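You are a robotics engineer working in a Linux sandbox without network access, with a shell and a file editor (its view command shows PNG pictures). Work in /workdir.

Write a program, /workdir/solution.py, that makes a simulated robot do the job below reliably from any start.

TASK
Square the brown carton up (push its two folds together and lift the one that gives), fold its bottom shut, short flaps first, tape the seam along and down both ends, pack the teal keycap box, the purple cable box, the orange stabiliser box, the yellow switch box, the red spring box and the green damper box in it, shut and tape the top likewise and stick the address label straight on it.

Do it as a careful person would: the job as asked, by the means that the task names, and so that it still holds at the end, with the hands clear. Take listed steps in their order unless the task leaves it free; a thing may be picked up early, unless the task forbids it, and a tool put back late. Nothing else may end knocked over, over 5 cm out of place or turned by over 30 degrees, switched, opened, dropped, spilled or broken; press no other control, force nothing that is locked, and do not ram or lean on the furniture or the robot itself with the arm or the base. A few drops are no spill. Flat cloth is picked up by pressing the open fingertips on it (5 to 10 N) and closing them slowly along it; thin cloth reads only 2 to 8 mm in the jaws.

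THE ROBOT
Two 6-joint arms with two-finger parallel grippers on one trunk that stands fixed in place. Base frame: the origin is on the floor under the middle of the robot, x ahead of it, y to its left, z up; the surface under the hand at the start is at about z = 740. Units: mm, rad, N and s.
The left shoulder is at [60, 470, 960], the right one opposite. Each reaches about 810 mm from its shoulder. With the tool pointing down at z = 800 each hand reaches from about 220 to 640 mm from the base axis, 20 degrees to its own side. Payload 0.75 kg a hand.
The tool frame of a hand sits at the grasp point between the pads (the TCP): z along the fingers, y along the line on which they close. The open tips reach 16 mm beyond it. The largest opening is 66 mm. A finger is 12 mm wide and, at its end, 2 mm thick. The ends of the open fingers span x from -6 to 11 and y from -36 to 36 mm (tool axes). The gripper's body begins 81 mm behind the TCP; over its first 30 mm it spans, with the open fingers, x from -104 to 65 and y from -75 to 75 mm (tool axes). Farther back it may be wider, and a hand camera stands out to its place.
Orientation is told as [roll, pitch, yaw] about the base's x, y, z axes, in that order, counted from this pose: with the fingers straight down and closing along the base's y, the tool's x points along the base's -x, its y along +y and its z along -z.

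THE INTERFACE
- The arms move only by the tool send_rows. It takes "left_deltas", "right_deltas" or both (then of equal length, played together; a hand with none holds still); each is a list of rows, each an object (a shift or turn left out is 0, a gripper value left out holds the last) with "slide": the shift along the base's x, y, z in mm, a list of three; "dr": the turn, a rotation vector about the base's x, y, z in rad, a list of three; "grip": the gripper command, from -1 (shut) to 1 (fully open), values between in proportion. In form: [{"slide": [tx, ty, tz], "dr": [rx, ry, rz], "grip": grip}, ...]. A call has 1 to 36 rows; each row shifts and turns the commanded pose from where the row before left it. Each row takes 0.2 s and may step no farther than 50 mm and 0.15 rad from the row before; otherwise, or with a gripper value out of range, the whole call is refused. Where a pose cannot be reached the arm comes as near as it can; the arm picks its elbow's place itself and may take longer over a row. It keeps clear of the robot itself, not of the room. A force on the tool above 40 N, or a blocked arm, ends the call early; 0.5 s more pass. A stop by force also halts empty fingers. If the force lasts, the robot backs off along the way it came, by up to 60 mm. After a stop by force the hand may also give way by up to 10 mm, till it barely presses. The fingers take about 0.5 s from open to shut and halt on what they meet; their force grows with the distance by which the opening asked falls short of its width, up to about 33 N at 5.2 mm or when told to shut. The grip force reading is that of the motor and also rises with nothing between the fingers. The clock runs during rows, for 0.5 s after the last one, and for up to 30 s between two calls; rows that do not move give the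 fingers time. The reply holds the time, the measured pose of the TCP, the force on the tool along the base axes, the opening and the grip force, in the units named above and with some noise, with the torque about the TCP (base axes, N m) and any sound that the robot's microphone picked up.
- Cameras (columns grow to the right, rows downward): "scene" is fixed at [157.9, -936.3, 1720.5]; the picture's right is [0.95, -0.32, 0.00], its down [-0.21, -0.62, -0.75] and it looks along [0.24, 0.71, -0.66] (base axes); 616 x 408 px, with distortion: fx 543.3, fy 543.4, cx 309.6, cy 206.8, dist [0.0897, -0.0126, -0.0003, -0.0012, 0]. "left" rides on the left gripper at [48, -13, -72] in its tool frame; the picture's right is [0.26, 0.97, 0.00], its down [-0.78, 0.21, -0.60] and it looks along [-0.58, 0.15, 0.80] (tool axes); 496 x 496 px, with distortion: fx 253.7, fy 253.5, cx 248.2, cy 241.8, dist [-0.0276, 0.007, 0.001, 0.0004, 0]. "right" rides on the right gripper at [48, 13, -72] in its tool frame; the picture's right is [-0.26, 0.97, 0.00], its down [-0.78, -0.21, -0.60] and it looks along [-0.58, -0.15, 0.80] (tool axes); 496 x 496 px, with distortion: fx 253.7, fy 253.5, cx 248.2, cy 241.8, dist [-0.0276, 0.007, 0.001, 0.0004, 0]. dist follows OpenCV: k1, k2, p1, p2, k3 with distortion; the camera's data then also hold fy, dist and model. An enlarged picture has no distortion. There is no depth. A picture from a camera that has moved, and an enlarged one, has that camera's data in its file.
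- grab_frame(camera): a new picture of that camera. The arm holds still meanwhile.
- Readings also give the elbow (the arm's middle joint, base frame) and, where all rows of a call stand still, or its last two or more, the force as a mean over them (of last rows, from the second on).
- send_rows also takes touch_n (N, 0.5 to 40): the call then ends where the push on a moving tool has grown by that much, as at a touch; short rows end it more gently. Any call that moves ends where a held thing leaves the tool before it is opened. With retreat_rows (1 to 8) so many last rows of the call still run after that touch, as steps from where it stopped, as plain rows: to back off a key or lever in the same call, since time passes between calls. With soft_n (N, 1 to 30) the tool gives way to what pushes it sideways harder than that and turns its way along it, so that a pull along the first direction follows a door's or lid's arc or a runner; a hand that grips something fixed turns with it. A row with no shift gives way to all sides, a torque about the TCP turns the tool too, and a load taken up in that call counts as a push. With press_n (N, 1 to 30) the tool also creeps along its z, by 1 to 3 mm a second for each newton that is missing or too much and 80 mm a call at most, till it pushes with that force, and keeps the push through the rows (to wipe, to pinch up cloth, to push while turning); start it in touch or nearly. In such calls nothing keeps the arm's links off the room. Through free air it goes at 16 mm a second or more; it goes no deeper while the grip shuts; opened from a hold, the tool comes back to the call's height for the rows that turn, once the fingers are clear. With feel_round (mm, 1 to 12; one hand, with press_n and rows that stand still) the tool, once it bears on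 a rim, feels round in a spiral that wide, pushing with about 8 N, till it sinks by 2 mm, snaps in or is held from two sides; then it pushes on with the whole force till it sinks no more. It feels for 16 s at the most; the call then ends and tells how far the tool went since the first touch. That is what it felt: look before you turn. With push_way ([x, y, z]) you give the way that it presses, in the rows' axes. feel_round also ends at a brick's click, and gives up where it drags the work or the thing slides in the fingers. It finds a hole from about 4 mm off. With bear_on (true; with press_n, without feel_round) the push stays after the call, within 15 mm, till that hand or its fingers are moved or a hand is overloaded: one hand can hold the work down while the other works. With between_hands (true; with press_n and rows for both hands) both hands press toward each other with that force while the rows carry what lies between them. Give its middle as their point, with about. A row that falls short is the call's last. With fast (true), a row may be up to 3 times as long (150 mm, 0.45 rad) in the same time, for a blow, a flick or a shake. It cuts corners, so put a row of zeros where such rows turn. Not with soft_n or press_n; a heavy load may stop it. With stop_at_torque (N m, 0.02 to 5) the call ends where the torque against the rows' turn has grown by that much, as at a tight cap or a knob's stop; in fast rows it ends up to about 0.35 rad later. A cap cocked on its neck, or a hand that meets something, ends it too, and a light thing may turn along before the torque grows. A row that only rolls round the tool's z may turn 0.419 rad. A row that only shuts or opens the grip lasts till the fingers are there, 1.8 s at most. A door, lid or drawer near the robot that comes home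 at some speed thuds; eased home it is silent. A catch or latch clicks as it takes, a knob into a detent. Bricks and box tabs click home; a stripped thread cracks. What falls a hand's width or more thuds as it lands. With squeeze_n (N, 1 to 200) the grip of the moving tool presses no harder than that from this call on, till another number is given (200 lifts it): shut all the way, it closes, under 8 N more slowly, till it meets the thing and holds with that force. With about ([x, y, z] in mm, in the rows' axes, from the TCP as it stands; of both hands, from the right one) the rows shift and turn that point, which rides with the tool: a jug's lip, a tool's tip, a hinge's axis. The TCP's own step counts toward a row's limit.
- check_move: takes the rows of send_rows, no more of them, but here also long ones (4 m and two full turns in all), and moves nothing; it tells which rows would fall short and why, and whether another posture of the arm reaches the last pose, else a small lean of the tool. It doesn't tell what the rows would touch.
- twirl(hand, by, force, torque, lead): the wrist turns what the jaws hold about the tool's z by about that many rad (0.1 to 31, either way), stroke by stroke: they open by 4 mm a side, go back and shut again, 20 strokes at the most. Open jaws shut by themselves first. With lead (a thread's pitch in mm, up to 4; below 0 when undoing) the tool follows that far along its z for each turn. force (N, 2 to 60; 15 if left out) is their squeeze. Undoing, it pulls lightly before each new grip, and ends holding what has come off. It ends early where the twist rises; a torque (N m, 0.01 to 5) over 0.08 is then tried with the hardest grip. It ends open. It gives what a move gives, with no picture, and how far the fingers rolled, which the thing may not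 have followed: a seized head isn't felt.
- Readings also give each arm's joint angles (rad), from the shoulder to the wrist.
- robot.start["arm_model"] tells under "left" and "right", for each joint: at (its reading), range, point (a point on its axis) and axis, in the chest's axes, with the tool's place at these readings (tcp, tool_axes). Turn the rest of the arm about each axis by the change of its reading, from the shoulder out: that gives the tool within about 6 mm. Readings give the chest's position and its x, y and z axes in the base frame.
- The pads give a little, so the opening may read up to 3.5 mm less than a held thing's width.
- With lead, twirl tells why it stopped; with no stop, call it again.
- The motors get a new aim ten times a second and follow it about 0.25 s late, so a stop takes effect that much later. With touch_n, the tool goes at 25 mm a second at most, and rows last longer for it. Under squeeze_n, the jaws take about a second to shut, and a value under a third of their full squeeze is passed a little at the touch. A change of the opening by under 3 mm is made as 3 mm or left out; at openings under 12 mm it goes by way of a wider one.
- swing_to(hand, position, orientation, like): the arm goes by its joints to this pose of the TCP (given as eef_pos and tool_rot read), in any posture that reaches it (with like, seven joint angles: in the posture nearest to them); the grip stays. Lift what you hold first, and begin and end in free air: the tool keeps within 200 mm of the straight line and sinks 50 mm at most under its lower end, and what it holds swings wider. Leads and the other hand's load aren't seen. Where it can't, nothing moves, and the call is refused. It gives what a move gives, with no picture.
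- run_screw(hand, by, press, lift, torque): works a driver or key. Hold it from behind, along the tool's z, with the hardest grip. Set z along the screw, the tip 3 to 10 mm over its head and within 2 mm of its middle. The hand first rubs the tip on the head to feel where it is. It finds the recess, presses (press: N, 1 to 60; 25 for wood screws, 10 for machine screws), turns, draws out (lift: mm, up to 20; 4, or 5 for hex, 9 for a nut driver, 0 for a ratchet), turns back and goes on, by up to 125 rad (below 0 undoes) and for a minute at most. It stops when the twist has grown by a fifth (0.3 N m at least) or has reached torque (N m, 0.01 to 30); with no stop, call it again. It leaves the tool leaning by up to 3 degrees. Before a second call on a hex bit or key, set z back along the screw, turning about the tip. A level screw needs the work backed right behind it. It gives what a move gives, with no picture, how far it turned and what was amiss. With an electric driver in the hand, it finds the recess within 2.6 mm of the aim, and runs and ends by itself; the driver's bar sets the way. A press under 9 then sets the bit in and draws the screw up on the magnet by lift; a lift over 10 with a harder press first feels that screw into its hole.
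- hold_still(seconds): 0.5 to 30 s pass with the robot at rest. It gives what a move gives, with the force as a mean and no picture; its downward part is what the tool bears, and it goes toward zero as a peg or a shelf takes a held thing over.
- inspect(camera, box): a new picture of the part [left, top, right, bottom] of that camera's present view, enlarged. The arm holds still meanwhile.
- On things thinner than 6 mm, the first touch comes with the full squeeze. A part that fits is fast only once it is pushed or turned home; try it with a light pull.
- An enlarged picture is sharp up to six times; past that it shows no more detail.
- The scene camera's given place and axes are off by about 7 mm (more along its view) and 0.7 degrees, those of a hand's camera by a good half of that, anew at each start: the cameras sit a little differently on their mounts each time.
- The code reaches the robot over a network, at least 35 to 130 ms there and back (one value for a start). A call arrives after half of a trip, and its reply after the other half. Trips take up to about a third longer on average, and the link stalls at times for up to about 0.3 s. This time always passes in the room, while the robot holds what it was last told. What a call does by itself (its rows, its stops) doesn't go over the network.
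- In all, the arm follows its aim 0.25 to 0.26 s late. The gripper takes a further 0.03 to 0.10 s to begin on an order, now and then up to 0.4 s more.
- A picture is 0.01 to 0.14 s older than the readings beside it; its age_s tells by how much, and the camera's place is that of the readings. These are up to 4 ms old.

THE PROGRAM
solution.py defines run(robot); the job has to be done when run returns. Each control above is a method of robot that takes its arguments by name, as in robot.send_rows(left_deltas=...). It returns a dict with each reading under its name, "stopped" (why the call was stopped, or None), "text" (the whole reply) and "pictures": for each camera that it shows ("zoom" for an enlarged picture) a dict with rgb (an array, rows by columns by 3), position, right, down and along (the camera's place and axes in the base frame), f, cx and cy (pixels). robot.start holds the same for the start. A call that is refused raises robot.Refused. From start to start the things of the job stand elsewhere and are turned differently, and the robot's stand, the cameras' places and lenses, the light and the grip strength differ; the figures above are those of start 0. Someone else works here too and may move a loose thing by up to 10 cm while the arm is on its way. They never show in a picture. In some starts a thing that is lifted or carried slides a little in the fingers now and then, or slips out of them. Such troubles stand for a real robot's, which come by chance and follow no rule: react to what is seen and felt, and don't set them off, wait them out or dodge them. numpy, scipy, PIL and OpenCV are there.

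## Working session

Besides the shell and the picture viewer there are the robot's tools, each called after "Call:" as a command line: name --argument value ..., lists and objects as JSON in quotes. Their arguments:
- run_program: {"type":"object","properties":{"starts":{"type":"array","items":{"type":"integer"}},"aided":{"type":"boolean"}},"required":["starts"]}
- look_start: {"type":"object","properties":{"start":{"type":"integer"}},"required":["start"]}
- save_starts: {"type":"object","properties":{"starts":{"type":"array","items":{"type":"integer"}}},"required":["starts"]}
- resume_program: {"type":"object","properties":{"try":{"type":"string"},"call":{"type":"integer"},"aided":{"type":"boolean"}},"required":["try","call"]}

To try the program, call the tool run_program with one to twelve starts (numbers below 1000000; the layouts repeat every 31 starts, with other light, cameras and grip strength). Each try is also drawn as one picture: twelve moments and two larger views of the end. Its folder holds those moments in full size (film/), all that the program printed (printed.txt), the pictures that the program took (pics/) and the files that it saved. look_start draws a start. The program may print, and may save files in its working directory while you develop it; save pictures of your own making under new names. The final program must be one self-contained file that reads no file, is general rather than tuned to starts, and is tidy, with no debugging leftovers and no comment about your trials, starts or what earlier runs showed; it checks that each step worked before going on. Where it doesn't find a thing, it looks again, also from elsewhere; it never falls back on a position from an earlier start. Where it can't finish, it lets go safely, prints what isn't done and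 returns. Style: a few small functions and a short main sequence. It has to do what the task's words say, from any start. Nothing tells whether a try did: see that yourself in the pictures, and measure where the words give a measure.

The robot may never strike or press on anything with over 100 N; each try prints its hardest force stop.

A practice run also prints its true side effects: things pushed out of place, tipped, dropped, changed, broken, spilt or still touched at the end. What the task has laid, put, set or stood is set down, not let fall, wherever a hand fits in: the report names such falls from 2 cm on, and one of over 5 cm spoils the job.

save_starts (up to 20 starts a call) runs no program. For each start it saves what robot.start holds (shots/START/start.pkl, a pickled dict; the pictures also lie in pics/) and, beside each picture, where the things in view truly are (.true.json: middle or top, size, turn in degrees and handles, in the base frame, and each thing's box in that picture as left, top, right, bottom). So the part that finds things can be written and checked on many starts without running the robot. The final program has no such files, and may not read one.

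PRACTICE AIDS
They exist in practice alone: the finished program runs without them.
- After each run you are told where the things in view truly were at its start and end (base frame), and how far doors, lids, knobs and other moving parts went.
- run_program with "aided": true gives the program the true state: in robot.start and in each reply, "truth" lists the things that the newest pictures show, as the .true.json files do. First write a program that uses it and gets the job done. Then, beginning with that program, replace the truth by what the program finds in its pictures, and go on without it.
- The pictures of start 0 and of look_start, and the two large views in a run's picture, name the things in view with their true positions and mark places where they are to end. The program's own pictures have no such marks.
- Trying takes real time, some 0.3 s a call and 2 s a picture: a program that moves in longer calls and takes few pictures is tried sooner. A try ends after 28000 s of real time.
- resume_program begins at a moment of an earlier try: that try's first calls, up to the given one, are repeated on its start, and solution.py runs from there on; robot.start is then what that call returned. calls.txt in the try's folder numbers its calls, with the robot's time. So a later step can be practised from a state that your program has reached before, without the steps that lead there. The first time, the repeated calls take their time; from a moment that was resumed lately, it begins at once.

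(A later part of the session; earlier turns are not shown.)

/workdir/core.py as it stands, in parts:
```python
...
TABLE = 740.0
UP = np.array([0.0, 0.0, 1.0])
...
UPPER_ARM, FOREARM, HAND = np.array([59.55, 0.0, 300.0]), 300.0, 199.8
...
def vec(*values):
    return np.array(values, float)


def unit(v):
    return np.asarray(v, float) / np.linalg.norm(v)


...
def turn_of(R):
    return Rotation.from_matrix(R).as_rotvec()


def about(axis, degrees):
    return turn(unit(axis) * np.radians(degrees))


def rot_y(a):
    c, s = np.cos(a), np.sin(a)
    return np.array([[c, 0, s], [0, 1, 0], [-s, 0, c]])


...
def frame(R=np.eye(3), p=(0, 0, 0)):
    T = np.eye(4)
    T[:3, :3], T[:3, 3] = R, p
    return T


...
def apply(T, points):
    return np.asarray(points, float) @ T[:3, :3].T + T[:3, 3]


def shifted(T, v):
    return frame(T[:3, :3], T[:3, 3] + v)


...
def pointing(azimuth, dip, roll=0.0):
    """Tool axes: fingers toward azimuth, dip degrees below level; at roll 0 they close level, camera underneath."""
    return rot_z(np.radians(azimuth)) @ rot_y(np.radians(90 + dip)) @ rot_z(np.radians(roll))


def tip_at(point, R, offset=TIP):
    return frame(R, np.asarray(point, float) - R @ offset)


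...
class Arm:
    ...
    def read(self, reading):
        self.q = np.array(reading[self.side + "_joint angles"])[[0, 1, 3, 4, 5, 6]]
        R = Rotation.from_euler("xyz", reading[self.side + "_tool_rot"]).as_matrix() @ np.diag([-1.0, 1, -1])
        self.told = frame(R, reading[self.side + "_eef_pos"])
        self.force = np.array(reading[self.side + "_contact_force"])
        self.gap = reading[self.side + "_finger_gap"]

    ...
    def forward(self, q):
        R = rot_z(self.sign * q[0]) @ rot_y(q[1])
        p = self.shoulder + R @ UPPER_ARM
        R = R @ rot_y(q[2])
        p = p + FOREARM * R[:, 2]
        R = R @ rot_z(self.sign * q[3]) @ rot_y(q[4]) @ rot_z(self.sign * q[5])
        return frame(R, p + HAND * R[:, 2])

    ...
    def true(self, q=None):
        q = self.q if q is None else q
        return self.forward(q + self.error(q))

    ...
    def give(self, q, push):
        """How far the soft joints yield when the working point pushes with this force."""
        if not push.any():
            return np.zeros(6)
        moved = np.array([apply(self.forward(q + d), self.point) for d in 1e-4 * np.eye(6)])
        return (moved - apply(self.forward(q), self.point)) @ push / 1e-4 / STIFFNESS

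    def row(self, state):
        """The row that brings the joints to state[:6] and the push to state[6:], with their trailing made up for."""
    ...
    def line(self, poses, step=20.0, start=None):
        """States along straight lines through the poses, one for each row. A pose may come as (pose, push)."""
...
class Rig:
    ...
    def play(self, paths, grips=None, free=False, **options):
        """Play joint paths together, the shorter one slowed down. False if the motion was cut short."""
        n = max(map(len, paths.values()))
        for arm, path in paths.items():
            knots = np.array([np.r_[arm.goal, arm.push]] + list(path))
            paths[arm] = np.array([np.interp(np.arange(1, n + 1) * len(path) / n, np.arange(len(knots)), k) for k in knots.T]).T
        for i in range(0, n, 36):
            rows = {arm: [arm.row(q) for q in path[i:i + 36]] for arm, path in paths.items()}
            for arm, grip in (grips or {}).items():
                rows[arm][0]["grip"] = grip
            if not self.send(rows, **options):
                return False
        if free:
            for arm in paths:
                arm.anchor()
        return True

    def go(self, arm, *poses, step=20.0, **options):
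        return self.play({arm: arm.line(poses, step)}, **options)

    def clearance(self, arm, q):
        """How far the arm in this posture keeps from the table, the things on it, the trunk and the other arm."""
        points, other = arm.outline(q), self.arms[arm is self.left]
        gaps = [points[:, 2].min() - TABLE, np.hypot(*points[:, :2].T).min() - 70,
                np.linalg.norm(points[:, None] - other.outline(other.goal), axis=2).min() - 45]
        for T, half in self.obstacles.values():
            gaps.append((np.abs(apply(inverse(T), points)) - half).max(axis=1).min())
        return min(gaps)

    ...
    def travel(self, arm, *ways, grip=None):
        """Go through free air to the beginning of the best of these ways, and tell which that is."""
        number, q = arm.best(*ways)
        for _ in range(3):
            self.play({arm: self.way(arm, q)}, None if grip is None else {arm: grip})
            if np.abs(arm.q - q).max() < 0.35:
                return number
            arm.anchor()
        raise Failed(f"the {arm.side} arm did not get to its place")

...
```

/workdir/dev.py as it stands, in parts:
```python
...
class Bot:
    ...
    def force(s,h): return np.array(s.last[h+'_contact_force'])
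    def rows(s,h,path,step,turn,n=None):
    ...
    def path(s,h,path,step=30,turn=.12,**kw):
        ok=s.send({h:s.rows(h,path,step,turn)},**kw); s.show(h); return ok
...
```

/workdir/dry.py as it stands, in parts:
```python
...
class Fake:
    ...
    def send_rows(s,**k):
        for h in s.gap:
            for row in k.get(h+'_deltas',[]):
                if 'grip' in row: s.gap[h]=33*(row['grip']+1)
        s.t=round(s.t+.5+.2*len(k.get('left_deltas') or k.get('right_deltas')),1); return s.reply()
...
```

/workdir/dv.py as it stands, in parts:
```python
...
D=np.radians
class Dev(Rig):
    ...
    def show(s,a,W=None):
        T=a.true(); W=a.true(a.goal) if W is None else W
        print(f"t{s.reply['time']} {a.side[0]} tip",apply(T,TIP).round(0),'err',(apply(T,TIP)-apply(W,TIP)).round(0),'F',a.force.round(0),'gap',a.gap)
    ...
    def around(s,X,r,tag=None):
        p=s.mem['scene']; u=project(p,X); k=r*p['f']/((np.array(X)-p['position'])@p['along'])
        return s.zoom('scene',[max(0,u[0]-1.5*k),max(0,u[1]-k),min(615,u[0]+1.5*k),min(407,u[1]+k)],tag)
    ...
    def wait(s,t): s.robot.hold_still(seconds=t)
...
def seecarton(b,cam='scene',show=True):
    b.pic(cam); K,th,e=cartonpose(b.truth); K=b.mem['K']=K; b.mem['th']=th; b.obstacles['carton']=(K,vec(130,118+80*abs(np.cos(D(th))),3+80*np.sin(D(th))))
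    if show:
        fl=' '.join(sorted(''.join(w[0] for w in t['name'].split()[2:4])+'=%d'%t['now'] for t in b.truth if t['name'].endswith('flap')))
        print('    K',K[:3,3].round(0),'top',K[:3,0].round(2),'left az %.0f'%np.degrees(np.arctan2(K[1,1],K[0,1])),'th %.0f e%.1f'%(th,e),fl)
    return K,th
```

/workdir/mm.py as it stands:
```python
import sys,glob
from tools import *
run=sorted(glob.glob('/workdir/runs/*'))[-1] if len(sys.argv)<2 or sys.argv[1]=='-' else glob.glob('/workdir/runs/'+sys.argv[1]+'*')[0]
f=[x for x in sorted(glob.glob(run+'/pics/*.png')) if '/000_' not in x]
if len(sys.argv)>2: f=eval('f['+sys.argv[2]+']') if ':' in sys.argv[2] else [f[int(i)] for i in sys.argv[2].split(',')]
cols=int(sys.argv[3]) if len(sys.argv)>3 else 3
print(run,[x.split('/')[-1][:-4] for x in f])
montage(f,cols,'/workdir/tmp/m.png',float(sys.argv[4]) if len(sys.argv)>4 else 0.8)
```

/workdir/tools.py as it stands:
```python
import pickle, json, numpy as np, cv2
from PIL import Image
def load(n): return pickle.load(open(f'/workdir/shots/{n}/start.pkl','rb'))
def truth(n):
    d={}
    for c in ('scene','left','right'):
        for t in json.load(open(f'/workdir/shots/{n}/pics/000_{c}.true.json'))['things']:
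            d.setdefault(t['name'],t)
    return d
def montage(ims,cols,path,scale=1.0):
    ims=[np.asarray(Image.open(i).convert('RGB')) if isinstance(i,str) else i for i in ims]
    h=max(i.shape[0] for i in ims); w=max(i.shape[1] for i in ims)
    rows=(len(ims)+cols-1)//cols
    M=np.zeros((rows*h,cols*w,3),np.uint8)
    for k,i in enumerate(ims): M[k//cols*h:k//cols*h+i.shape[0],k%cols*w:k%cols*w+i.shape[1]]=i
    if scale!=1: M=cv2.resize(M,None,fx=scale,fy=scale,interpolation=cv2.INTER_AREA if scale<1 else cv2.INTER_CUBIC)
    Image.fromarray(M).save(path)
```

View /workdir/tmp/m.png

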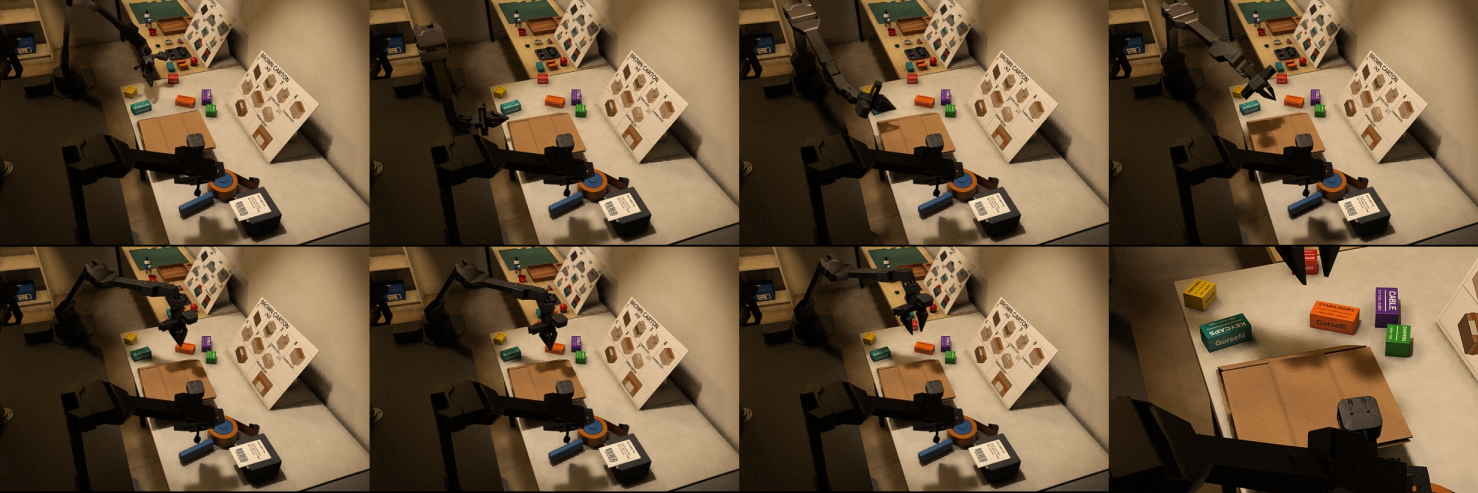

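```bash
cd /workdir; cat runs/028_start0/printed.txt | sed -n 3p; cat > tmp/aim.py <<'EOF'
import sys; sys.path.insert(0,'/workdir')
from dv import *
for run in sys.argv[1:]:
    log=pickle.load(open(glob.glob('/workdir/runs/'+run+'*')[0]+'/log.pkl','rb')); last={}
    for t in sorted(log):
        for a in pickle.loads(log[t])[:2]:
            if a.side in last and np.allclose(last[a.side],a.aim): continue
            last[a.side]=a.aim.copy(); a.point=np.zeros(3)
            d=a.aim[:3,3]-a.told[:3,3]; p=a.forward(a.q+a.give(a.q,-a.force))[:3,3]-a.forward(a.q)[:3,3]
            print(t,a.side[0],'aim-told',d.round(0),'from force',p.round(0),'diff',(d-p).round(0),'F',a.force.round(0))
EOF
python3 tmp/aim.py 028 | awk 'NR%2==0 || $1>36' | tail -32
```

```text
   >> left hand out of reach, approached as far as the arm can: row 31 (row 31: the arm would meet the robot's body;
3.2 r aim-told [ 4.  1. 12.] from force [-2. -1. -0.] diff [ 6.  2. 12.] F [ 7.  6. -4.]
5.2 r aim-told [ -4.  -3. -19.] from force [ -7.  -5. -16.] diff [ 3.  1. -3.] F [-4. -4. 18.]
7.4 r aim-told [1. 5. 6.] from force [-3. -0. -0.] diff [4. 5. 6.] F [ 6.  4. -4.]
9.2 r aim-told [ 2.  3. 11.] from force [2. 2. 5.] diff [-0.  1.  6.] F [ 0. -0. -5.]
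12.3 r aim-told [-4. -3. -9.] from force [-1. -2. -3.] diff [-2. -1. -6.] F [1. 1. 3.]
13.9 r aim-told [ -1.  -1. -10.] from force [-3.  0. -4.] diff [ 1. -1. -6.] F [-2. -3.  8.]
15.3 r aim-told [-3.  6. -8.] from force [-3.  4. -3.] diff [-1.  3. -5.] F [-5. -9. 10.]
17.6 r aim-told [ 1.  8. 10.] from force [-1.  7.  5.] diff [2. 1. 5.] F [ 1. -6. -4.]
18.7 r aim-told [ 1. 13. 13.] from force [-2. 10.  7.] diff [2. 3. 6.] F [ 0. -9. -5.]
20.1 r aim-told [-0. 12. 12.] from force [-1.  9.  7.] diff [1. 3. 5.] F [-1. -8. -4.]
21.8 r aim-told [-3. 12. 12.] from force [-1. 10.  8.] diff [-1.  2.  5.] F [-1. -9. -4.]
23.7 r aim-told [-0.  7. 12.] from force [-0.  5.  6.] diff [0. 2. 6.] F [ 0. -3. -4.]
25.6 r aim-told [-7.  8. -9.] from force [-2.  5. -1.] diff [-5.  2. -8.] F [ -6. -10.   5.]
27.5 r aim-told [-10.   5. -14.] from force [-4.  3. -8.] diff [-6.  2. -7.] F [-5. -9.  9.]
29.4 r aim-told [-10.   2. -19.] from force [ -3.   1. -10.] diff [-7.  1. -9.] F [-4. -7.  8.]
40.9 r aim-told [-1. -1.  6.] from force [-3. -0. -1.] diff [ 3. -1.  7.] F [ 7.  4. -2.]
43.3 l aim-told [1. 1. 7.] from force [-3. -1. -1.] diff [4. 2. 8.] F [ 7. -2. -3.]
43.3 r aim-told [-0. -2.  7.] from force [-3.  1. -1.] diff [ 3. -2.  8.] F [ 8.  2. -2.]
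50.6 l aim-told [-0. -0. -0.] from force [ 0.  2. -2.] diff [-0. -2.  2.] F [ 1. -1.  2.]
51.4 l aim-told [-0.  0. -0.] from force [-1. -1. -2.] diff [0. 1. 2.] F [-2.  4.  4.]
55.6 l aim-told [-0. -1. 23.] from force [ 2. -1.  8.] diff [-2. -0. 15.] F [-1. -0. -5.]
57.5 l aim-told [0. 0. 6.] from force [-3. -5.  6.] diff [ 3.  6. -0.] F [-4. 10. -3.]
59.9 l aim-told [-1.  1.  6.] from force [ 7.  2. 10.] diff [-8. -1. -4.] F [-12.  10.  -5.]
61.2 l aim-told [-2.  2. 27.] from force [-4.  2. -9.] diff [ 2. -0. 35.] F [ 13. -12.   3.]
64.0 l aim-told [-4.  5. 28.] from force [-1.  1.  0.] diff [-3.  3. 28.] F [ 7. -7. -0.]
```

```bash
cd /workdir; cp solution.py tmp/pinch.py; cat > solution.py <<'EOF'
import sys; sys.path.insert(0,'/workdir')
from dv import *
def run(robot):
    b=Dev(robot); L,R=b.arms
    def ok(w,az,dip):
        Q=pointing(az,dip,90); T=frame(Q,vec(*w)+HAND*Q[:,2]); rows=[]; last=L.aim
        for U in (frame(pointing(az,max(dip,45),90),[400,250,1000]),shifted(T,[150,0,0]),T):
            rows.append({'slide':(U[:3,3]-last[:3,3]).tolist(),'dr':turn_of(U[:3,:3]@last[:3,:3].T).tolist()}); last=U
        t=robot.check_move(left_deltas=rows)['text']; ok.t=t
        return 'B' if 'body' in t else ('.' if 'row 3' not in t else 'x')
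    for z in (830,900,1000,1100):
        for y in (0,80,140,200,280):
            print(z,y,''.join(ok((x,y,z),-30,0 if z<950 else 30) for x in range(40,200,20)))
        print(ok.t[:200])
    ok((60,60,850),-30,0); print(ok.t)
    T=frame(pointing(0,80),[400,300,950]); e=Rotation.from_matrix(T[:3,:3]@np.diag([-1,1,-1])).as_euler('xyz')
    for i in range(2):
        r=robot.swing_to(hand='left',position=T[:3,3].tolist(),orientation=e.tolist()); print(r['time'],r['left_eef_pos'],r['left_tool_rot'],e)
        for d in (40,-40,-40,40): print(robot.send_rows(left_deltas=[{'slide':[0,0,d/2]}]*2)['left_eef_pos'])
EOF
```

```text
(no output)
```

Call:
run_program --starts '[0]'

```text
start 0: the program ran to its end; ended at 25 s after 171 calls; force stops 0; side effects: none; picture: runs/029_start0/film.png
truly, at the start (base frame, mm): brown carton middle [476.0, 90.0, 742.0], turned -90.0 degrees; teal keycap box middle [350.0, 297.0, 758.0], turned -171.0 degrees; brown carton inside top [434.0, 90.0, 823.0], turned -90.0 degrees; purple cable box middle [675.0, 276.0, 758.0], turned -111.0 degrees; orange stabiliser box middle [565.0, 276.0, 758.0], turned -35.0 degrees; yellow switch box middle [327.0, 436.0, 758.0], turned 48.0 degrees; red spring box middle [566.0, 486.0, 758.0], turned 163.0 degrees; green damper box middle [657.0, 169.0, 758.0], turned -115.0 degrees; address label middle [561.0, -400.0, 815.0], turned -90.0 degrees; brown carton back bottom flap middle [387.0, -70.0, 751.0], turned to 0.0 degrees (shut 90.0, open 0.0); brown carton front bottom flap middle [387.0, 90.0, 742.0], turned to 0.0 degrees (shut 90.0, open 0.0); brown carton left bottom flap middle [391.0, 125.0, 748.0], turned to 0.0 degrees (shut 90.0, open 0.0);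 brown carton right bottom flap middle [391.0, -105.0, 745.0], turned to -0.0 degrees (shut 90.0, open 0.0); brown carton back wall middle [476.0, -70.0, 751.0], turned to 178.0 degrees (shut 90.0, open 0.0); brown carton left wall middle [476.0, 125.0, 748.0], turned to 2.0 degrees (shut 90.0, open 0.0); brown carton right wall middle [476.0, -105.0, 745.0], turned to 2.0 degrees (shut 90.0, open 0.0)
truly, at the end (base frame, mm): brown carton middle [476.0, 90.0, 742.0], turned -90.0 degrees; teal keycap box middle [350.0, 297.0, 758.0], turned -171.0 degrees; brown carton inside top [434.0, 90.0, 823.0], turned -90.0 degrees; purple cable box middle [675.0, 276.0, 758.0], turned -111.0 degrees; orange stabiliser box middle [565.0, 276.0, 758.0], turned -35.0 degrees; yellow switch box middle [327.0, 436.0, 758.0], turned 48.0 degrees; red spring box middle [566.0, 486.0, 758.0], turned 163.0 degrees; green damper box middle [657.0, 169.0, 758.0], turned -115.0 degrees; address label middle [561.0, -400.0, 815.0], turned -90.0 degrees; brown carton back bottom flap middle [387.0, -70.0, 751.0], turned to 0.0 degrees (shut 90.0, open 0.0); brown carton front bottom flap middle [387.0, 90.0, 742.0], turned to 0.0 degrees (shut 90.0, open 0.0); brown carton left bottom flap middle [391.0, 125.0, 748.0], turned to 0.0 degrees (shut 90.0, open 0.0); brown carton right bottom flap middle [391.0, -105.0, 745.0], turned to -0.0 degrees (shut 90.0, open 0.0); brown carton left wall middle [476.0, 125.0, 748.0], turned to 2.0 degrees (shut 90.0, open 0.0); brown carton back wall middle [476.0, -70.0, 751.0], turned to 178.0 degrees (shut 90.0, open 0.0); brown carton right wall middle [476.0, -105.0, 745.0], turned to 2.0 degrees (shut 90.0, open 0.0)
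truly, parts that move: brown carton back bottom flap turns from 90 (shut) to 0 (open) degrees: 0 at the start, 0 to 0 on the way, 0 at the end; brown carton front bottom flap turns from 90 (shut) to 0 (open) degrees: 0 at the start, 0 to 0 on the way, 0 at the end; brown carton left bottom flap turns from 90 (shut) to 0 (open) degrees: 0 at the start, 0 to 0 on the way, 0 at the end; brown carton right bottom flap turns from 90 (shut) to 0 (open) degrees: -0 at the start, -0 to -0 on the way, -0 at the end; brown carton back wall turns from 90 (shut) to 0 (open) degrees: 178 at the start, 178 to 178 on the way, 178 at the end; brown carton left wall turns from 90 (shut) to 0 (open) degrees: 2 at the start, 2 to 2 on the way, 2 at the end; brown carton right wall turns from 90 (shut) to 0 (open) degrees: 2 at the start, 2 to 2 on the way, 2 at the end; brown carton left top flap turns from 90 (shut) to 0 (open) degrees: 0 at the start, 0 to 0 on the way, 0 at the end
830 0 BBBBBBBB
830 80 BBBBBBBB
830 140 BBBBBB..
830 200 ........
830 280 ........
left hand would fall short: row 2, 3 (row 2: the arm can't take that pose from this posture; short by 172.0 mm and 0.646 rad; no clear posture reaches the last pose from here; it does with the tool tu
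900 0 B.......
900 80 BBB.....
900 140 BBB.....
900 200 B.......
900 280 ........
left hand would fall short: row 2, 3 (row 2: the arm can't take that pose from this posture; short by 127.0 mm and 0.628 rad; another posture of the arm reaches the last pose)
1000 0 ........
1000 80 .......x
1000 140 ........
1000 200 ........
1000 280 ........
left hand would fall short: row 2, 3 (row 2: the arm can't take that pose from this posture; short by 75.0 mm and 0.14 rad; another posture of the arm reaches the last pose)
1100 0 ........
1100 80 ........
1100 140 ......xx
1100 200 ........
1100 280 ........
left hand would fall short: row 2 (row 2: the arm can't take that pose from this posture; short by 6.0 mm and 0.017 rad; another posture of the arm reaches the last pose)
left hand would fall short: row 3 (row 3: the arm would meet the robot's body; short by 122.0 mm and 0.0 rad; no clear posture reaches the last pose from here)
15.6 [395.1, 303.9, 946.0] [0.005, -0.15, 0.005] [ 0.   -0.17  0.  ]
[399.1, 301.6, 973.6]
[399.4, 300.7, 949.6]
[399.1, 301.0, 910.2]
[396.4, 302.8, 933.4]
20.4 [396.9, 302.6, 935.5] [0.016, -0.141, 0.0] [ 0.   -0.17  0.  ]
[398.3, 302.2, 973.2]
[399.3, 301.4, 950.6]
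[399.7, 301.7, 911.7]
[396.5, 303.3, 934.6]
```

```bash
cd /workdir; python3 - <<'EOF'
s=open('core.py').read()
old=s[s.index('        n = max(map(len, paths.values()))'):s.index('            rows = {arm: [arm.row(q)')]
new='''        n = max(map(len, paths.values()))
        times = np.r_[np.arange(1, n), n - 0.4, n - 0.1, n] / n          # easing off keeps the soft joints from overshooting
        for arm, path in paths.items():
            knots = np.array([np.r_[arm.goal, arm.push]] + list(path))
            paths[arm] = np.array([np.interp(times * len(path), np.arange(len(knots)), k) for k in knots.T]).T
        for i in range(0, len(times), 36):
'''
s=s.replace(old,new)
s=s.replace("gaps = [points[:, 2].min() - TABLE, np.hypot(*points[:, :2].T).min() - 70,","gaps = [points[:, 2].min() - TABLE, np.maximum(points[:, 0] - 80, points[:, 2] - 860).min(),")
s=s.replace("None if grip is None else {arm: grip})\n            if np.abs","None if grip is None else {arm: grip}, free=True)\n            if np.abs")
open('core.py','w').write(s)
s=open('tmp/pinch.py').read()
s=s.replace("vec(-110,0,h+1.5)) for az,roll in ((-25,-90),(-35,90),(-10,-90),(-20,90))]","vec(-112,15,h+1.5)) for az,roll in ((-45,90),)]")
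s=s.replace("back(70)","back(60)").replace("grip=1)","grip=.5)").replace("b.wait(4)","b.wait(6)")
s=s.replace("    K,th=seecarton(b)\n    if","    b.wait(3); K,th=seecarton(b)\n    if")
open('solution.py','w').write(s)
EOF
T=30.7 python3 dry.py 2>&1 | grep -v "K \[" | tail -22
```

```text
resumed at 30.7 30.7
t54.1 l tip [289.  85. 852.] err [0. 0. 0.] F [ 0. -0.  0.] gap 49.5
0 [  70.   40.  140. -158.   90.   90.]
t56.0 l tip [330.  41. 852.] err [0. 0. 0.] F [ 0. -0.  0.] gap 49.5
0
t59.6 l tip [359.  29. 958.] err [0. 0. 0.] F [ 0. -0.  0.] gap 0
[  63.   12.  122. -145.   30.   84.]
t61.7 l tip [ 403.   27. 1006.] err [0. 0. 0.] F [ 0. -0.  0.] gap 0
[ 54.   9. 103. -14.  13. -30.]
t64.2 l tip [461.  42. 984.] err [0. 0. 0.] F [ 0. -0.  0.] gap 0
[ 39.  21.  84.  36.  41. -54.]
t65.7 l tip [461.  42. 969.] err [0. 0. 0.] F [ 0. -0.  0.] gap 0
dry ok 67.9
last unreachable [ 385.   35. 1011.] [array([ 55.,   9., 107., -39.,   9.,  -8.]), array([ 55.,   9., 107., 141.,  -9., 172.])] [  57.    9.  110.  103.   -9. -153.]
```

Call:
resume_program --try "016_start0" --call 24 --aided true

```text
start 0: the program ran to its end; ended at 81 s after 22 calls; force stops 0; side effects: none; picture: runs/030_start0/film.png
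truly, at the start (base frame, mm): brown carton middle [476.0, 90.0, 742.0], turned -90.0 degrees; teal keycap box middle [350.0, 297.0, 758.0], turned -171.0 degrees; brown carton inside top [434.0, 90.0, 823.0], turned -90.0 degrees; purple cable box middle [675.0, 276.0, 758.0], turned -111.0 degrees; orange stabiliser box middle [565.0, 276.0, 758.0], turned -35.0 degrees; yellow switch box middle [327.0, 436.0, 758.0], turned 48.0 degrees; red spring box middle [566.0, 486.0, 758.0], turned 163.0 degrees; green damper box middle [657.0, 169.0, 758.0], turned -115.0 degrees; address label middle [561.0, -400.0, 815.0], turned -90.0 degrees; brown carton back bottom flap middle [387.0, -70.0, 751.0], turned to 0.0 degrees (shut 90.0, open 0.0); brown carton front bottom flap middle [387.0, 90.0, 742.0], turned to 0.0 degrees (shut 90.0, open 0.0); brown carton left bottom flap middle [391.0, 125.0, 748.0], turned to 0.0 degrees (shut 90.0, open 0.0); brown carton right bottom flap middle [391.0, -105.0, 745.0], turned to -0.0 degrees (shut 90.0, open 0.0); brown carton back wall middle [476.0, -70.0, 751.0], turned to 178.0 degrees (shut 90.0, open 0.0); brown carton left wall middle [476.0, 125.0, 748.0], turned to 2.0 degrees (shut 90.0, open 0.0); brown carton right wall middle [476.0, -105.0, 745.0], turned to 2.0 degrees (shut 90.0, open 0.0)
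truly, at the end (base frame, mm): brown carton middle [431.0, 93.0, 742.0], turned -93.0 degrees; teal keycap box middle [350.0, 297.0, 758.0], turned -171.0 degrees; brown carton inside top [389.0, 95.0, 823.0], turned -93.0 degrees; purple cable box middle [675.0, 276.0, 758.0], turned -111.0 degrees; orange stabiliser box middle [565.0, 276.0, 758.0], turned -35.0 degrees; yellow switch box middle [327.0, 436.0, 758.0], turned 48.0 degrees; red spring box middle [566.0, 486.0, 758.0], turned 163.0 degrees; green damper box middle [657.0, 169.0, 758.0], turned -115.0 degrees; address label middle [561.0, -400.0, 815.0], turned -90.0 degrees; blue tape gun middle [495.0, -271.0, 769.0], turned 10.0 degrees; brown carton back wall middle [424.0, -26.0, 852.0], turned to 138.2 degrees (shut 90.0, open 0.0); brown carton back top flap middle [513.0, -31.0, 852.0], turned to 0.0 degrees (shut 90.0, open 0.0); brown carton left wall middle [434.0, 150.0, 799.0], turned to 41.8 degrees (shut 90.0, open 0.0); brown carton back bottom flap middle [336.0, -21.0, 852.0], turned to 0.6 degrees (shut 90.0, open 0.0); brown carton left top flap middle [519.0, 145.0, 799.0], turned to 0.0 degrees (shut 90.0, open 0.0); brown carton left bottom flap middle [349.0, 154.0, 799.0], turned to 0.0 degrees (shut 90.0, open 0.0)
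truly, parts that move: brown carton back bottom flap turns from 90 (shut) to 0 (open) degrees: 0 at the start, 0 to 0.6 on the way, 0.6 at the end; brown carton front bottom flap turns from 90 (shut) to 0 (open) degrees: 0 at the start, 0 to 0.4 on the way, 0.4 at the end; brown carton left bottom flap turns from 90 (shut) to 0 (open) degrees: 0 at the start, 0 to 0 on the way, 0 at the end; brown carton right bottom flap turns from 90 (shut) to 0 (open) degrees: -0 at the start, -0 to 0.1 on the way, 0.1 at the end; brown carton back wall turns from 90 (shut) to 0 (open) degrees: 178 at the start, 81.5 to 178 on the way, 138.2 at the end; brown carton left wall turns from 90 (shut) to 0 (open) degrees: 2 at the start, 2 to 98.5 on the way, 41.8 at the end; brown carton right wall turns from 90 (shut) to 0 (open) degrees: 2 at the start, 2 to 98.5 on the way, 41.8 at the end; brown carton left top flap turns from 90 (shut) to 0 (open) degrees: 0 at the start, 0 to 0 on the way, 0 at the end
resumed at 30.7 30.7
    K [427.  34. 798.] top [ 1.   -0.05  0.  ] left az 87 th 44 e0.6 fb=0 lb=0 lt=0 rb=0
   >> left hand out of reach, approached as far as the arm can: row 31 (row 31: the arm would meet the robot's body;
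t65.0 l tip [290.  75. 881.] err [0. 0. 0.] F [ 1. -3.  4.] gap 49.9
0 [  69.   36.  139. -160.   88.   89.]
   >> left hand out of reach, approached as far as the arm can: row 1 (row 1: the arm would meet the robot's body; s
t65.8 l tip [290.  75. 881.] err [0. 0. 0.] F [-0. -4.  4.] gap 49.9
0.0
    K [428.  34. 797.] top [ 1.   -0.06 -0.  ] left az 87 th 42 e0.6 bb=0 fb=0 lb=0 rb=0
t70.4 l tip [359.  35. 951.] err [ -1.   3. -10.] F [-2. -0. -6.] gap 0.0
    K [428.  34. 797.] top [ 1.   -0.06  0.  ] left az 87 th 42 e0.6 bb=0 bt=0 fb=0 lb=0 rb=0
[  63.   12.  124. -145.   30.   84.]
t72.9 l tip [403.  32. 987.] err [ -1.   3. -20.] F [-5.  6.  0.] gap 0.0
    K [428.  34. 798.] top [ 1.   -0.06 -0.  ] left az 87 th 42 e0.5 bb=0 bt=0 lb=0
[ 53.  10. 104. -15.  13. -30.]
t75.7 l tip [460.  45. 962.] err [ -2.   2. -22.] F [-9.  6. -0.] gap 0.0
    K [428.  34. 798.] top [ 1.   -0.06 -0.  ] left az 87 th 42 e0.5 bb=0 bt=0 lb=0 lt=0
[ 39.  23.  84.  36.  41. -54.]
t77.4 l tip [462.  45. 949.] err [ -0.   2. -20.] F [ 1. -1.  3.] gap 0.0
    K [428.  34. 798.] top [ 1.   -0.06 -0.  ] left az 87 th 42 e0.5 bb=0 bt=0 lt=0
    K [428.  34. 798.] top [ 1.   -0.06 -0.  ] left az 87 th 42 e0.4 bb=0 bt=0 lb=0 lt=0
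```

```bash
cd /workdir; python3 mm.py - -6: 3 0.7
```

```text
/workdir/runs/030_start0 ['050_scene', '052_scene', '054_scene', '056_scene', '059_scene', '060_zoom']
```

View /workdir/tmp/m.png

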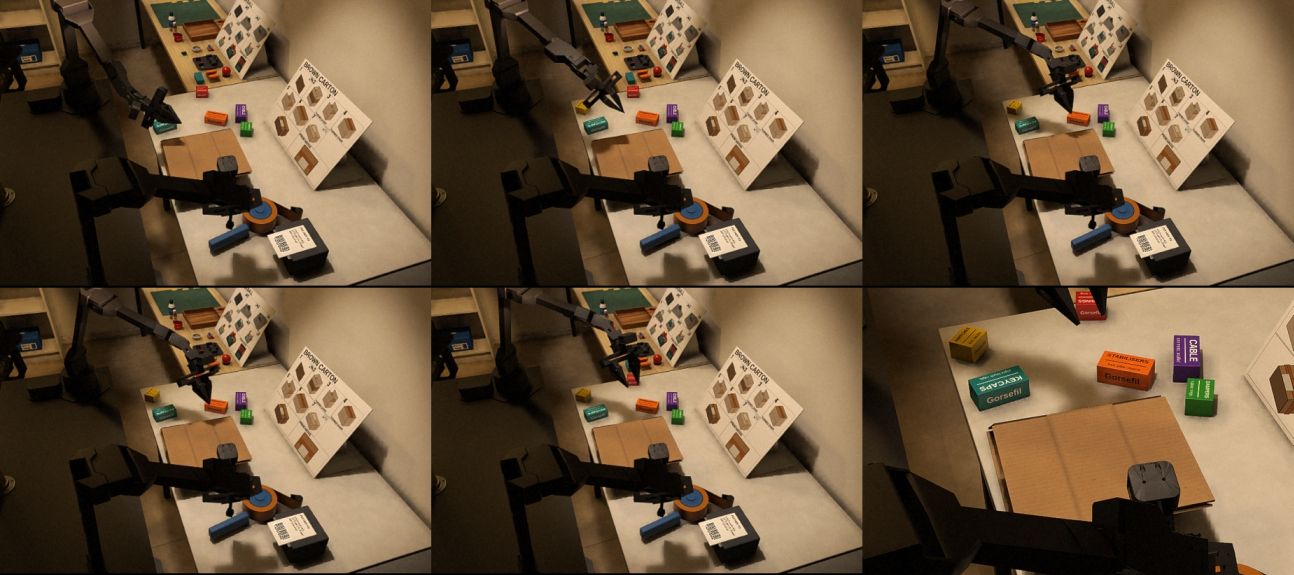

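```bash
cd /workdir; grep -n "65.0" runs/030_start0/calls.txt; cp solution.py tmp/pinch.py; cat > solution.py <<'EOF'
import sys,re; sys.path.insert(0,'/workdir')
from dv import *
def run(robot):
    b=Dev(robot,'030'); L,R=b.arms
    b.go(L,shifted(L.true(),[0,0,70]))
    def low(p,Q):
        rows=[]; last=L.aim
        for U in (frame(Q,[*p,960]),frame(Q,[*p,760])):
            rows.append({'slide':(U[:3,3]-last[:3,3]).tolist(),'dr':turn_of(U[:3,:3]@last[:3,:3].T).tolist()}); last=U
        t=robot.check_move(left_deltas=rows)['text']; low.t=t
        m=re.search(r'short by ([\d.]+)',t)
        return '  . ' if not m else ('%3.0f'%(760+float(m.group(1))))+('B' if 'body' in t else 'x') if 'row 1' not in t else ' r1 '
    for Q,name in ((pointing(-48,0,90),'-48 0 90'),(pointing(-48,0,0),'-48 0 0'),(pointing(-48,20,90),'-48 20 90')):
        print(name)
        for y in (-50,30,110,190):
            print(y,' '.join(low((x,y),Q) for x in range(240,440,30)))
    print(low((280,90),pointing(-48,0,90)),low.t)
EOF
```

```text
31:31 65.0 s send_rows
```

```bash
cd /workdir; head -3 runs/030_start0/calls.txt; wc -l runs/030_start0/calls.txt;  tail -3 runs/030_start0/calls.txt; tail -3 runs/016_start0/calls.txt
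```

```text
1 3.2 s send_rows
2 5.2 s send_rows
3 7.4 s send_rows
46 runs/030_start0/calls.txt
44 80.4 s send_rows
45 80.5 s grab_frame
46 80.6 s inspect
30 48.0 s hold_still
31 48.1 s grab_frame
32 53.7 s hold_still
```

Call:
resume_program --try "030_start0" --call 31 --aided true

```text
start 0: the program ran to its end; ended at 74 s after 86 calls; force stops 0; side effects: none; picture: runs/031_start0/film.png
truly, at the start (base frame, mm): brown carton middle [476.0, 90.0, 742.0], turned -90.0 degrees; teal keycap box middle [350.0, 297.0, 758.0], turned -171.0 degrees; brown carton inside top [434.0, 90.0, 823.0], turned -90.0 degrees; purple cable box middle [675.0, 276.0, 758.0], turned -111.0 degrees; orange stabiliser box middle [565.0, 276.0, 758.0], turned -35.0 degrees; yellow switch box middle [327.0, 436.0, 758.0], turned 48.0 degrees; red spring box middle [566.0, 486.0, 758.0], turned 163.0 degrees; green damper box middle [657.0, 169.0, 758.0], turned -115.0 degrees; address label middle [561.0, -400.0, 815.0], turned -90.0 degrees; brown carton back bottom flap middle [387.0, -70.0, 751.0], turned to 0.0 degrees (shut 90.0, open 0.0); brown carton front bottom flap middle [387.0, 90.0, 742.0], turned to 0.0 degrees (shut 90.0, open 0.0); brown carton left bottom flap middle [391.0, 125.0, 748.0], turned to 0.0 degrees (shut 90.0, open 0.0); brown carton right bottom flap middle [391.0, -105.0, 745.0], turned to -0.0 degrees (shut 90.0, open 0.0); brown carton back wall middle [476.0, -70.0, 751.0], turned to 178.0 degrees (shut 90.0, open 0.0); brown carton left wall middle [476.0, 125.0, 748.0], turned to 2.0 degrees (shut 90.0, open 0.0); brown carton right wall middle [476.0, -105.0, 745.0], turned to 2.0 degrees (shut 90.0, open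 0.0)
truly, at the end (base frame, mm): brown carton middle [431.0, 93.0, 742.0], turned -93.0 degrees; teal keycap box middle [350.0, 297.0, 758.0], turned -171.0 degrees; brown carton inside top [389.0, 96.0, 823.0], turned -93.0 degrees; purple cable box middle [675.0, 276.0, 758.0], turned -111.0 degrees; orange stabiliser box middle [565.0, 276.0, 758.0], turned -35.0 degrees; yellow switch box middle [327.0, 436.0, 758.0], turned 48.0 degrees; red spring box middle [566.0, 486.0, 758.0], turned 163.0 degrees; green damper box middle [657.0, 169.0, 758.0], turned -115.0 degrees; address label middle [561.0, -400.0, 815.0], turned -90.0 degrees; brown carton back bottom flap middle [335.0, -21.0, 851.0], turned to 0.7 degrees (shut 90.0, open 0.0); brown carton left bottom flap middle [350.0, 154.0, 798.0], turned to 0.0 degrees (shut 90.0, open 0.0); blue tape gun middle [495.0, -271.0, 769.0], turned 10.0 degrees; brown carton back wall middle [424.0, -27.0, 851.0], turned to 138.6 degrees (shut 90.0, open 0.0); brown carton front bottom flap middle [342.0, 98.0, 742.0], turned to 0.4 degrees (shut 90.0, open 0.0); brown carton left wall middle [434.0, 149.0, 798.0], turned to 41.4 degrees (shut 90.0, open 0.0); brown carton right bottom flap middle [336.0, -78.0, 795.0], turned to 0.1 degrees (shut 90.0, open 0.0)
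truly, parts that move: brown carton back bottom flap turns from 90 (shut) to 0 (open) degrees: 0 at the start, 0 to 0.7 on the way, 0.7 at the end; brown carton front bottom flap turns from 90 (shut) to 0 (open) degrees: 0 at the start, 0 to 0.4 on the way, 0.4 at the end; brown carton left bottom flap turns from 90 (shut) to 0 (open) degrees: 0 at the start, 0 to 0 on the way, 0 at the end; brown carton right bottom flap turns from 90 (shut) to 0 (open) degrees: -0 at the start, -0 to 0.1 on the way, 0.1 at the end; brown carton back wall turns from 90 (shut) to 0 (open) degrees: 178 at the start, 81.5 to 178 on the way, 138.6 at the end; brown carton left wall turns from 90 (shut) to 0 (open) degrees: 2 at the start, 2 to 98.5 on the way, 41.4 at the end; brown carton right wall turns from 90 (shut) to 0 (open) degrees: 2 at the start, 2 to 98.5 on the way, 41.9 at the end; brown carton left top flap turns from 90 (shut) to 0 (open) degrees: 0 at the start, 0 to 0 on the way, 0 at the end
resumed at 65.0 65.0
t66.8 l tip [291.  76. 945.] err [ 1.  1. -5.] F [ 0. -4. -9.] gap 49.9
-48 0 90
-50 914B 876B 871B 863B   .    .    . 
30 912B 874B 869B 863B   .    .    . 
110 912B 874B 868B 863B   .   r1   r1 
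190 914B 876B 873B  r1   r1   r1   r1 
-48 0 0
-50 900B 872B 868B 849B   .    .    . 
30 900B 872B 868B 849B 821x 850x 930x
110 911x 920x 922x 941x 941x  r1   r1 
190 958x 956x  r1   r1   r1   r1   r1 
-48 20 90
-50 884B 874B 826B 821B   .    .    . 
30 884B 874B 826B 821B   .    .    . 
110 884B 874B 826B 821B   .   r1   r1 
190 884B 874B 830B  r1   r1   r1   r1 
874B left hand would fall short: row 2 (row 2: the arm would meet the robot's body; short by 114.0 mm and 0.0 rad; no clear posture reaches the last pose from here)
```

```bash
cd /workdir; python3 - <<'EOF'
s=open('core.py').read()
s=s.replace("np.maximum(points[:, 0] - 80, points[:, 2] - 860).min(),","*[np.maximum(points[:, 0] - x, points[:, 2] - z).min() for x, z in SHELF],")
s=s.replace("HULL = ","SHELF = ((255, 785), (130, 850))          # how far ahead and how high the robot's own frame reaches\nHULL = ",1)
open('core.py','w').write(s)
EOF
cat > solution.py <<'EOF'
import sys; sys.path.insert(0,'/workdir')
from dv import *
def run(robot):
    b=Dev(robot,'016'); L,R=b.arms; b.quiet=True
    C=frame(about(UP,-3),[428,88,0]); Q=C[:3,:3]; Y=Q[:,1]
    P=lambda y,z,x=0: apply(C,[x,y,z])
    RR=lambda d,r=0: Q@pointing(90,d,r); RL=lambda d: Q@pointing(-90,d,-90)
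    def arc(t): return P(-115-160*np.cos(D(t)),743+160*np.sin(D(t)))
    def dg(t): return unit(P(115,743)-arc(t))
    b.wait(2)
    b.play({R:R.line([(tip_at(arc(t)-3*Y,RR(55)),2*dg(t)) for t in (85,70,55)]+[tip_at(arc(40)-25*dg(55),RR(55))],12)}); seecarton(b)
    g=44
    def V(t,f,d,back=0,s=0):
        off=vec(2.5,0,16+4-g/2/np.tan(D(t/2))); R.point=off
        T=tip_at(arc(t)+s*Y,RR(d,90)@rot_y(D(0)),off)
        return (shifted(T,-back*T[:3,2]),np.asarray(f,float))
    b.play({R:R.line([V(42,[0,0,0],25,75)])},{R:g/33-1},free=True); b.show(R); b.around([428,-50,830],160)
    s=0
    for t,f,d in ((42,3,25),(65,4,35),(92,5,45)):
        s=-(t-42)*.8
        b.play({R:R.line([V(t,f*dg(t),d,0,s)],10),L:L.line([(tip_at(P(117+s,741),RL(43)),-f*Y-4*UP)],10)}); b.show(R); seecarton(b)
    b.play({R:R.line([V(95,3*Y-12*UP,50,0,s)],6)}); b.show(R); seecarton(b); b.around([428,0,830],160)
    b.play({L:L.line([tip_at(P(150+s,770),RL(45)),tip_at(P(330,860),RL(60))],25)}); seecarton(b)
    for t,f in ((110,11),(125,9),(142,7)):
        b.play({R:R.line([V(t,2*Y-f*UP,55,0,s)],8)}); b.show(R); seecarton(b)
    b.around([428,0,830],160)
    b.wait(5)
    b.play({R:R.line([V(t,-1*UP,55,0,s) for t in (125,110,95)]+[V(85,[0,0,0],45,50,s)],10)}); seecarton(b)
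    b.wait(10); seecarton(b)
EOF
T=30.7 python3 dry.py 2>&1 | grep -v "K \[" | tail -3
```

```text
t53.6 r tip [425.  29. 868.] err [0. 0. 0.] F [-1.  1. -0.] gap 44.0
t55.7 r tip [427.  61. 839.] err [0. 0. 0.] F [-1.  1. -0.] gap 44.0
dry ok 60.6
```

Call:
resume_program --try "016_start0" --call 24 --aided true

```text
start 0: the program ran to its end; ended at 83 s after 28 calls; force stops 2, the hardest at 40 N; side effects: none; picture: runs/032_start0/film.png
truly, at the start (base frame, mm): brown carton middle [476.0, 90.0, 742.0], turned -90.0 degrees; teal keycap box middle [350.0, 297.0, 758.0], turned -171.0 degrees; brown carton inside top [434.0, 90.0, 823.0], turned -90.0 degrees; purple cable box middle [675.0, 276.0, 758.0], turned -111.0 degrees; orange stabiliser box middle [565.0, 276.0, 758.0], turned -35.0 degrees; yellow switch box middle [327.0, 436.0, 758.0], turned 48.0 degrees; red spring box middle [566.0, 486.0, 758.0], turned 163.0 degrees; green damper box middle [657.0, 169.0, 758.0], turned -115.0 degrees; address label middle [561.0, -400.0, 815.0], turned -90.0 degrees; brown carton back bottom flap middle [387.0, -70.0, 751.0], turned to 0.0 degrees (shut 90.0, open 0.0); brown carton front bottom flap middle [387.0, 90.0, 742.0], turned to 0.0 degrees (shut 90.0, open 0.0); brown carton left bottom flap middle [391.0, 125.0, 748.0], turned to 0.0 degrees (shut 90.0, open 0.0); brown carton right bottom flap middle [391.0, -105.0, 745.0], turned to -0.0 degrees (shut 90.0, open 0.0); brown carton back wall middle [476.0, -70.0, 751.0], turned to 178.0 degrees (shut 90.0, open 0.0); brown carton left wall middle [476.0, 125.0, 748.0], turned to 2.0 degrees (shut 90.0, open 0.0); brown carton right wall middle [476.0, -105.0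, 745.0], turned to 2.0 degrees (shut 90.0, open 0.0)
truly, at the end (base frame, mm): brown carton middle [462.0, 275.0, 742.0], turned -97.0 degrees; teal keycap box middle [359.0, 434.0, 758.0], turned -161.0 degrees; brown carton inside top [420.0, 280.0, 823.0], turned -97.0 degrees; purple cable box middle [675.0, 276.0, 758.0], turned -111.0 degrees; orange stabiliser box middle [584.0, 402.0, 758.0], turned -7.0 degrees; yellow switch box middle [324.0, 477.0, 758.0], turned 35.0 degrees; red spring box middle [566.0, 486.0, 758.0], turned 163.0 degrees; green damper box middle [657.0, 169.0, 758.0], turned -115.0 degrees; address label middle [561.0, -400.0, 815.0], turned -90.0 degrees; brown carton left wall middle [467.0, 316.0, 774.0], turned to 20.8 degrees (shut 90.0, open 0.0); brown carton left bottom flap middle [382.0, 326.0, 774.0], turned to 0.4 degrees (shut 90.0, open 0.0); brown carton left top flap middle [551.0, 306.0, 774.0], turned to -0.5 degrees (shut 90.0, open 0.0); brown carton front bottom flap middle [373.0, 286.0, 742.0], turned to 0.1 degrees (shut 90.0, open 0.0); brown carton back wall middle [444.0, 127.0, 803.0], turned to 159.2 degrees (shut 90.0, open 0.0); brown carton back bottom flap middle [356.0, 138.0, 802.0], turned to 0.0 degrees (shut 90.0, open 0.0); brown carton back top flap middle [532.0, 116.0, 802.0], turned to 0.0 degrees (shut 90.0, open 0.0)
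truly, parts that move: brown carton back bottom flap turns from 90 (shut) to 0 (open) degrees: 0 at the start, 0 to 0 on the way, 0 at the end; brown carton front bottom flap turns from 90 (shut) to 0 (open) degrees: 0 at the start, 0 to 0.1 on the way, 0.1 at the end; brown carton left bottom flap turns from 90 (shut) to 0 (open) degrees: 0 at the start, 0 to 0.4 on the way, 0.4 at the end; brown carton right bottom flap turns from 90 (shut) to 0 (open) degrees: -0 at the start, -0 to 0.1 on the way, 0.1 at the end; brown carton back wall turns from 90 (shut) to 0 (open) degrees: 178 at the start, 81.6 to 178 on the way, 159.2 at the end; brown carton left wall turns from 90 (shut) to 0 (open) degrees: 2 at the start, 2 to 98.4 on the way, 20.8 at the end; brown carton right wall turns from 90 (shut) to 0 (open) degrees: 2 at the start, 2 to 98.4 on the way, 25.1 at the end; brown carton left top flap turns from 90 (shut) to 0 (open) degrees: 0 at the start, -0.5 to 0 on the way, -0.5 at the end
resumed at 30.7 30.7
    K [429.  31. 794.] top [ 1.   -0.04  0.  ] left az 88 th 40 e0.6 lb=0 lt=0 rb=0 rt=0
t41.9 r tip [ 415. -165.  858.] err [0. 0. 0.] F [1. 1. 4.] gap 43.9
t44.6 r tip [414. -98. 824.] err [-4. -0. -3.] F [-6. -6.  5.] gap 44.4
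    K [429.  27. 789.] top [ 1.   -0.04 -0.  ] left az 88 th 34 e0.5 bb=0 lt=0 rb=0 rt=0
t46.8 r tip [420. -93. 871.] err [ 1. -5.  1.] F [ 1. -7. -2.] gap 44.9
    K [436.  25. 818.] top [ 1.   -0.02 -0.  ] left az 89 th 36 e0.6 bb=0 lt=0 rb=0 rt=0
   >> stopped in row 6 (left hand): the force on the tool passed its limit at 40 N (the readings are from after the 
t48.7 r tip [450. -86. 895.] err [0. 0. 0.] F [ 6. -4.  3.] gap 41.8
    K [456.  30. 834.] top [ 1.    0.06 -0.02] left az 94 th 32 e0.6 bb=0 lt=0 rb=0 rt=0
   >> stopped in row 11 (right hand): the force on the tool passed its limit at 40 N (the readings are from after th
t51.7 r tip [445. -72. 888.] err [0. 0. 0.] F [ 1. -2.  2.] gap 45.1
    K [458.  44. 830.] top [ 1.    0.01 -0.02] left az 91 th 31 e0.6 bb=0 lt=0 rb=0 rt=0
   >> stopped in row 6 (right hand): the held thing left the tool; the commanded pose is now the measured one
    K [455.  64. 820.] top [ 1.    0.02 -0.  ] left az 91 th 45 e0.6 bb=0 lt=0 rb=0 rt=0
t57.2 r tip [416. -11. 856.] err [ -8.  -6. -28.] F [-8. -8.  1.] gap 44.4
    K [444. 128. 804.] top [ 0.99 -0.11 -0.  ] left az 84 th 49 e0.6 bb=0 lb=0 lt=0 rb=0
t59.4 r tip [419.  21. 840.] err [ -6.  -8. -28.] F [ -9. -14.   2.] gap 44.6
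    K [448. 167. 796.] top [ 0.99 -0.11  0.  ] left az 84 th 41 e0.5 lb=0 lt=0 rb=0 rt=0
t61.7 r tip [421.  51. 807.] err [ -6. -10. -32.] F [ -9. -14.   1.] gap 45.1
    K [453. 208. 780.] top [ 0.99 -0.12  0.  ] left az 83 th 25 e0.5 fb=0 lb=0 lt=0 rb=0
    K [453. 201. 773.] top [ 0.99 -0.12  0.  ] left az 83 th 21 e0.6 bb=0 bt=0 fb=0 lb=0 lt=0
    K [453. 201. 773.] top [ 0.99 -0.12  0.  ] left az 83 th 21 e0.6 bb=0 bt=0 fb=0 lb=0 lt=0
```

```bash
cd /workdir; python3 mm.py - :6 3 0.8
```

```text
/workdir/runs/032_start0 ['037_scene', '039_zoom', '042_scene', '044_scene', '046_scene', '048_scene']
```

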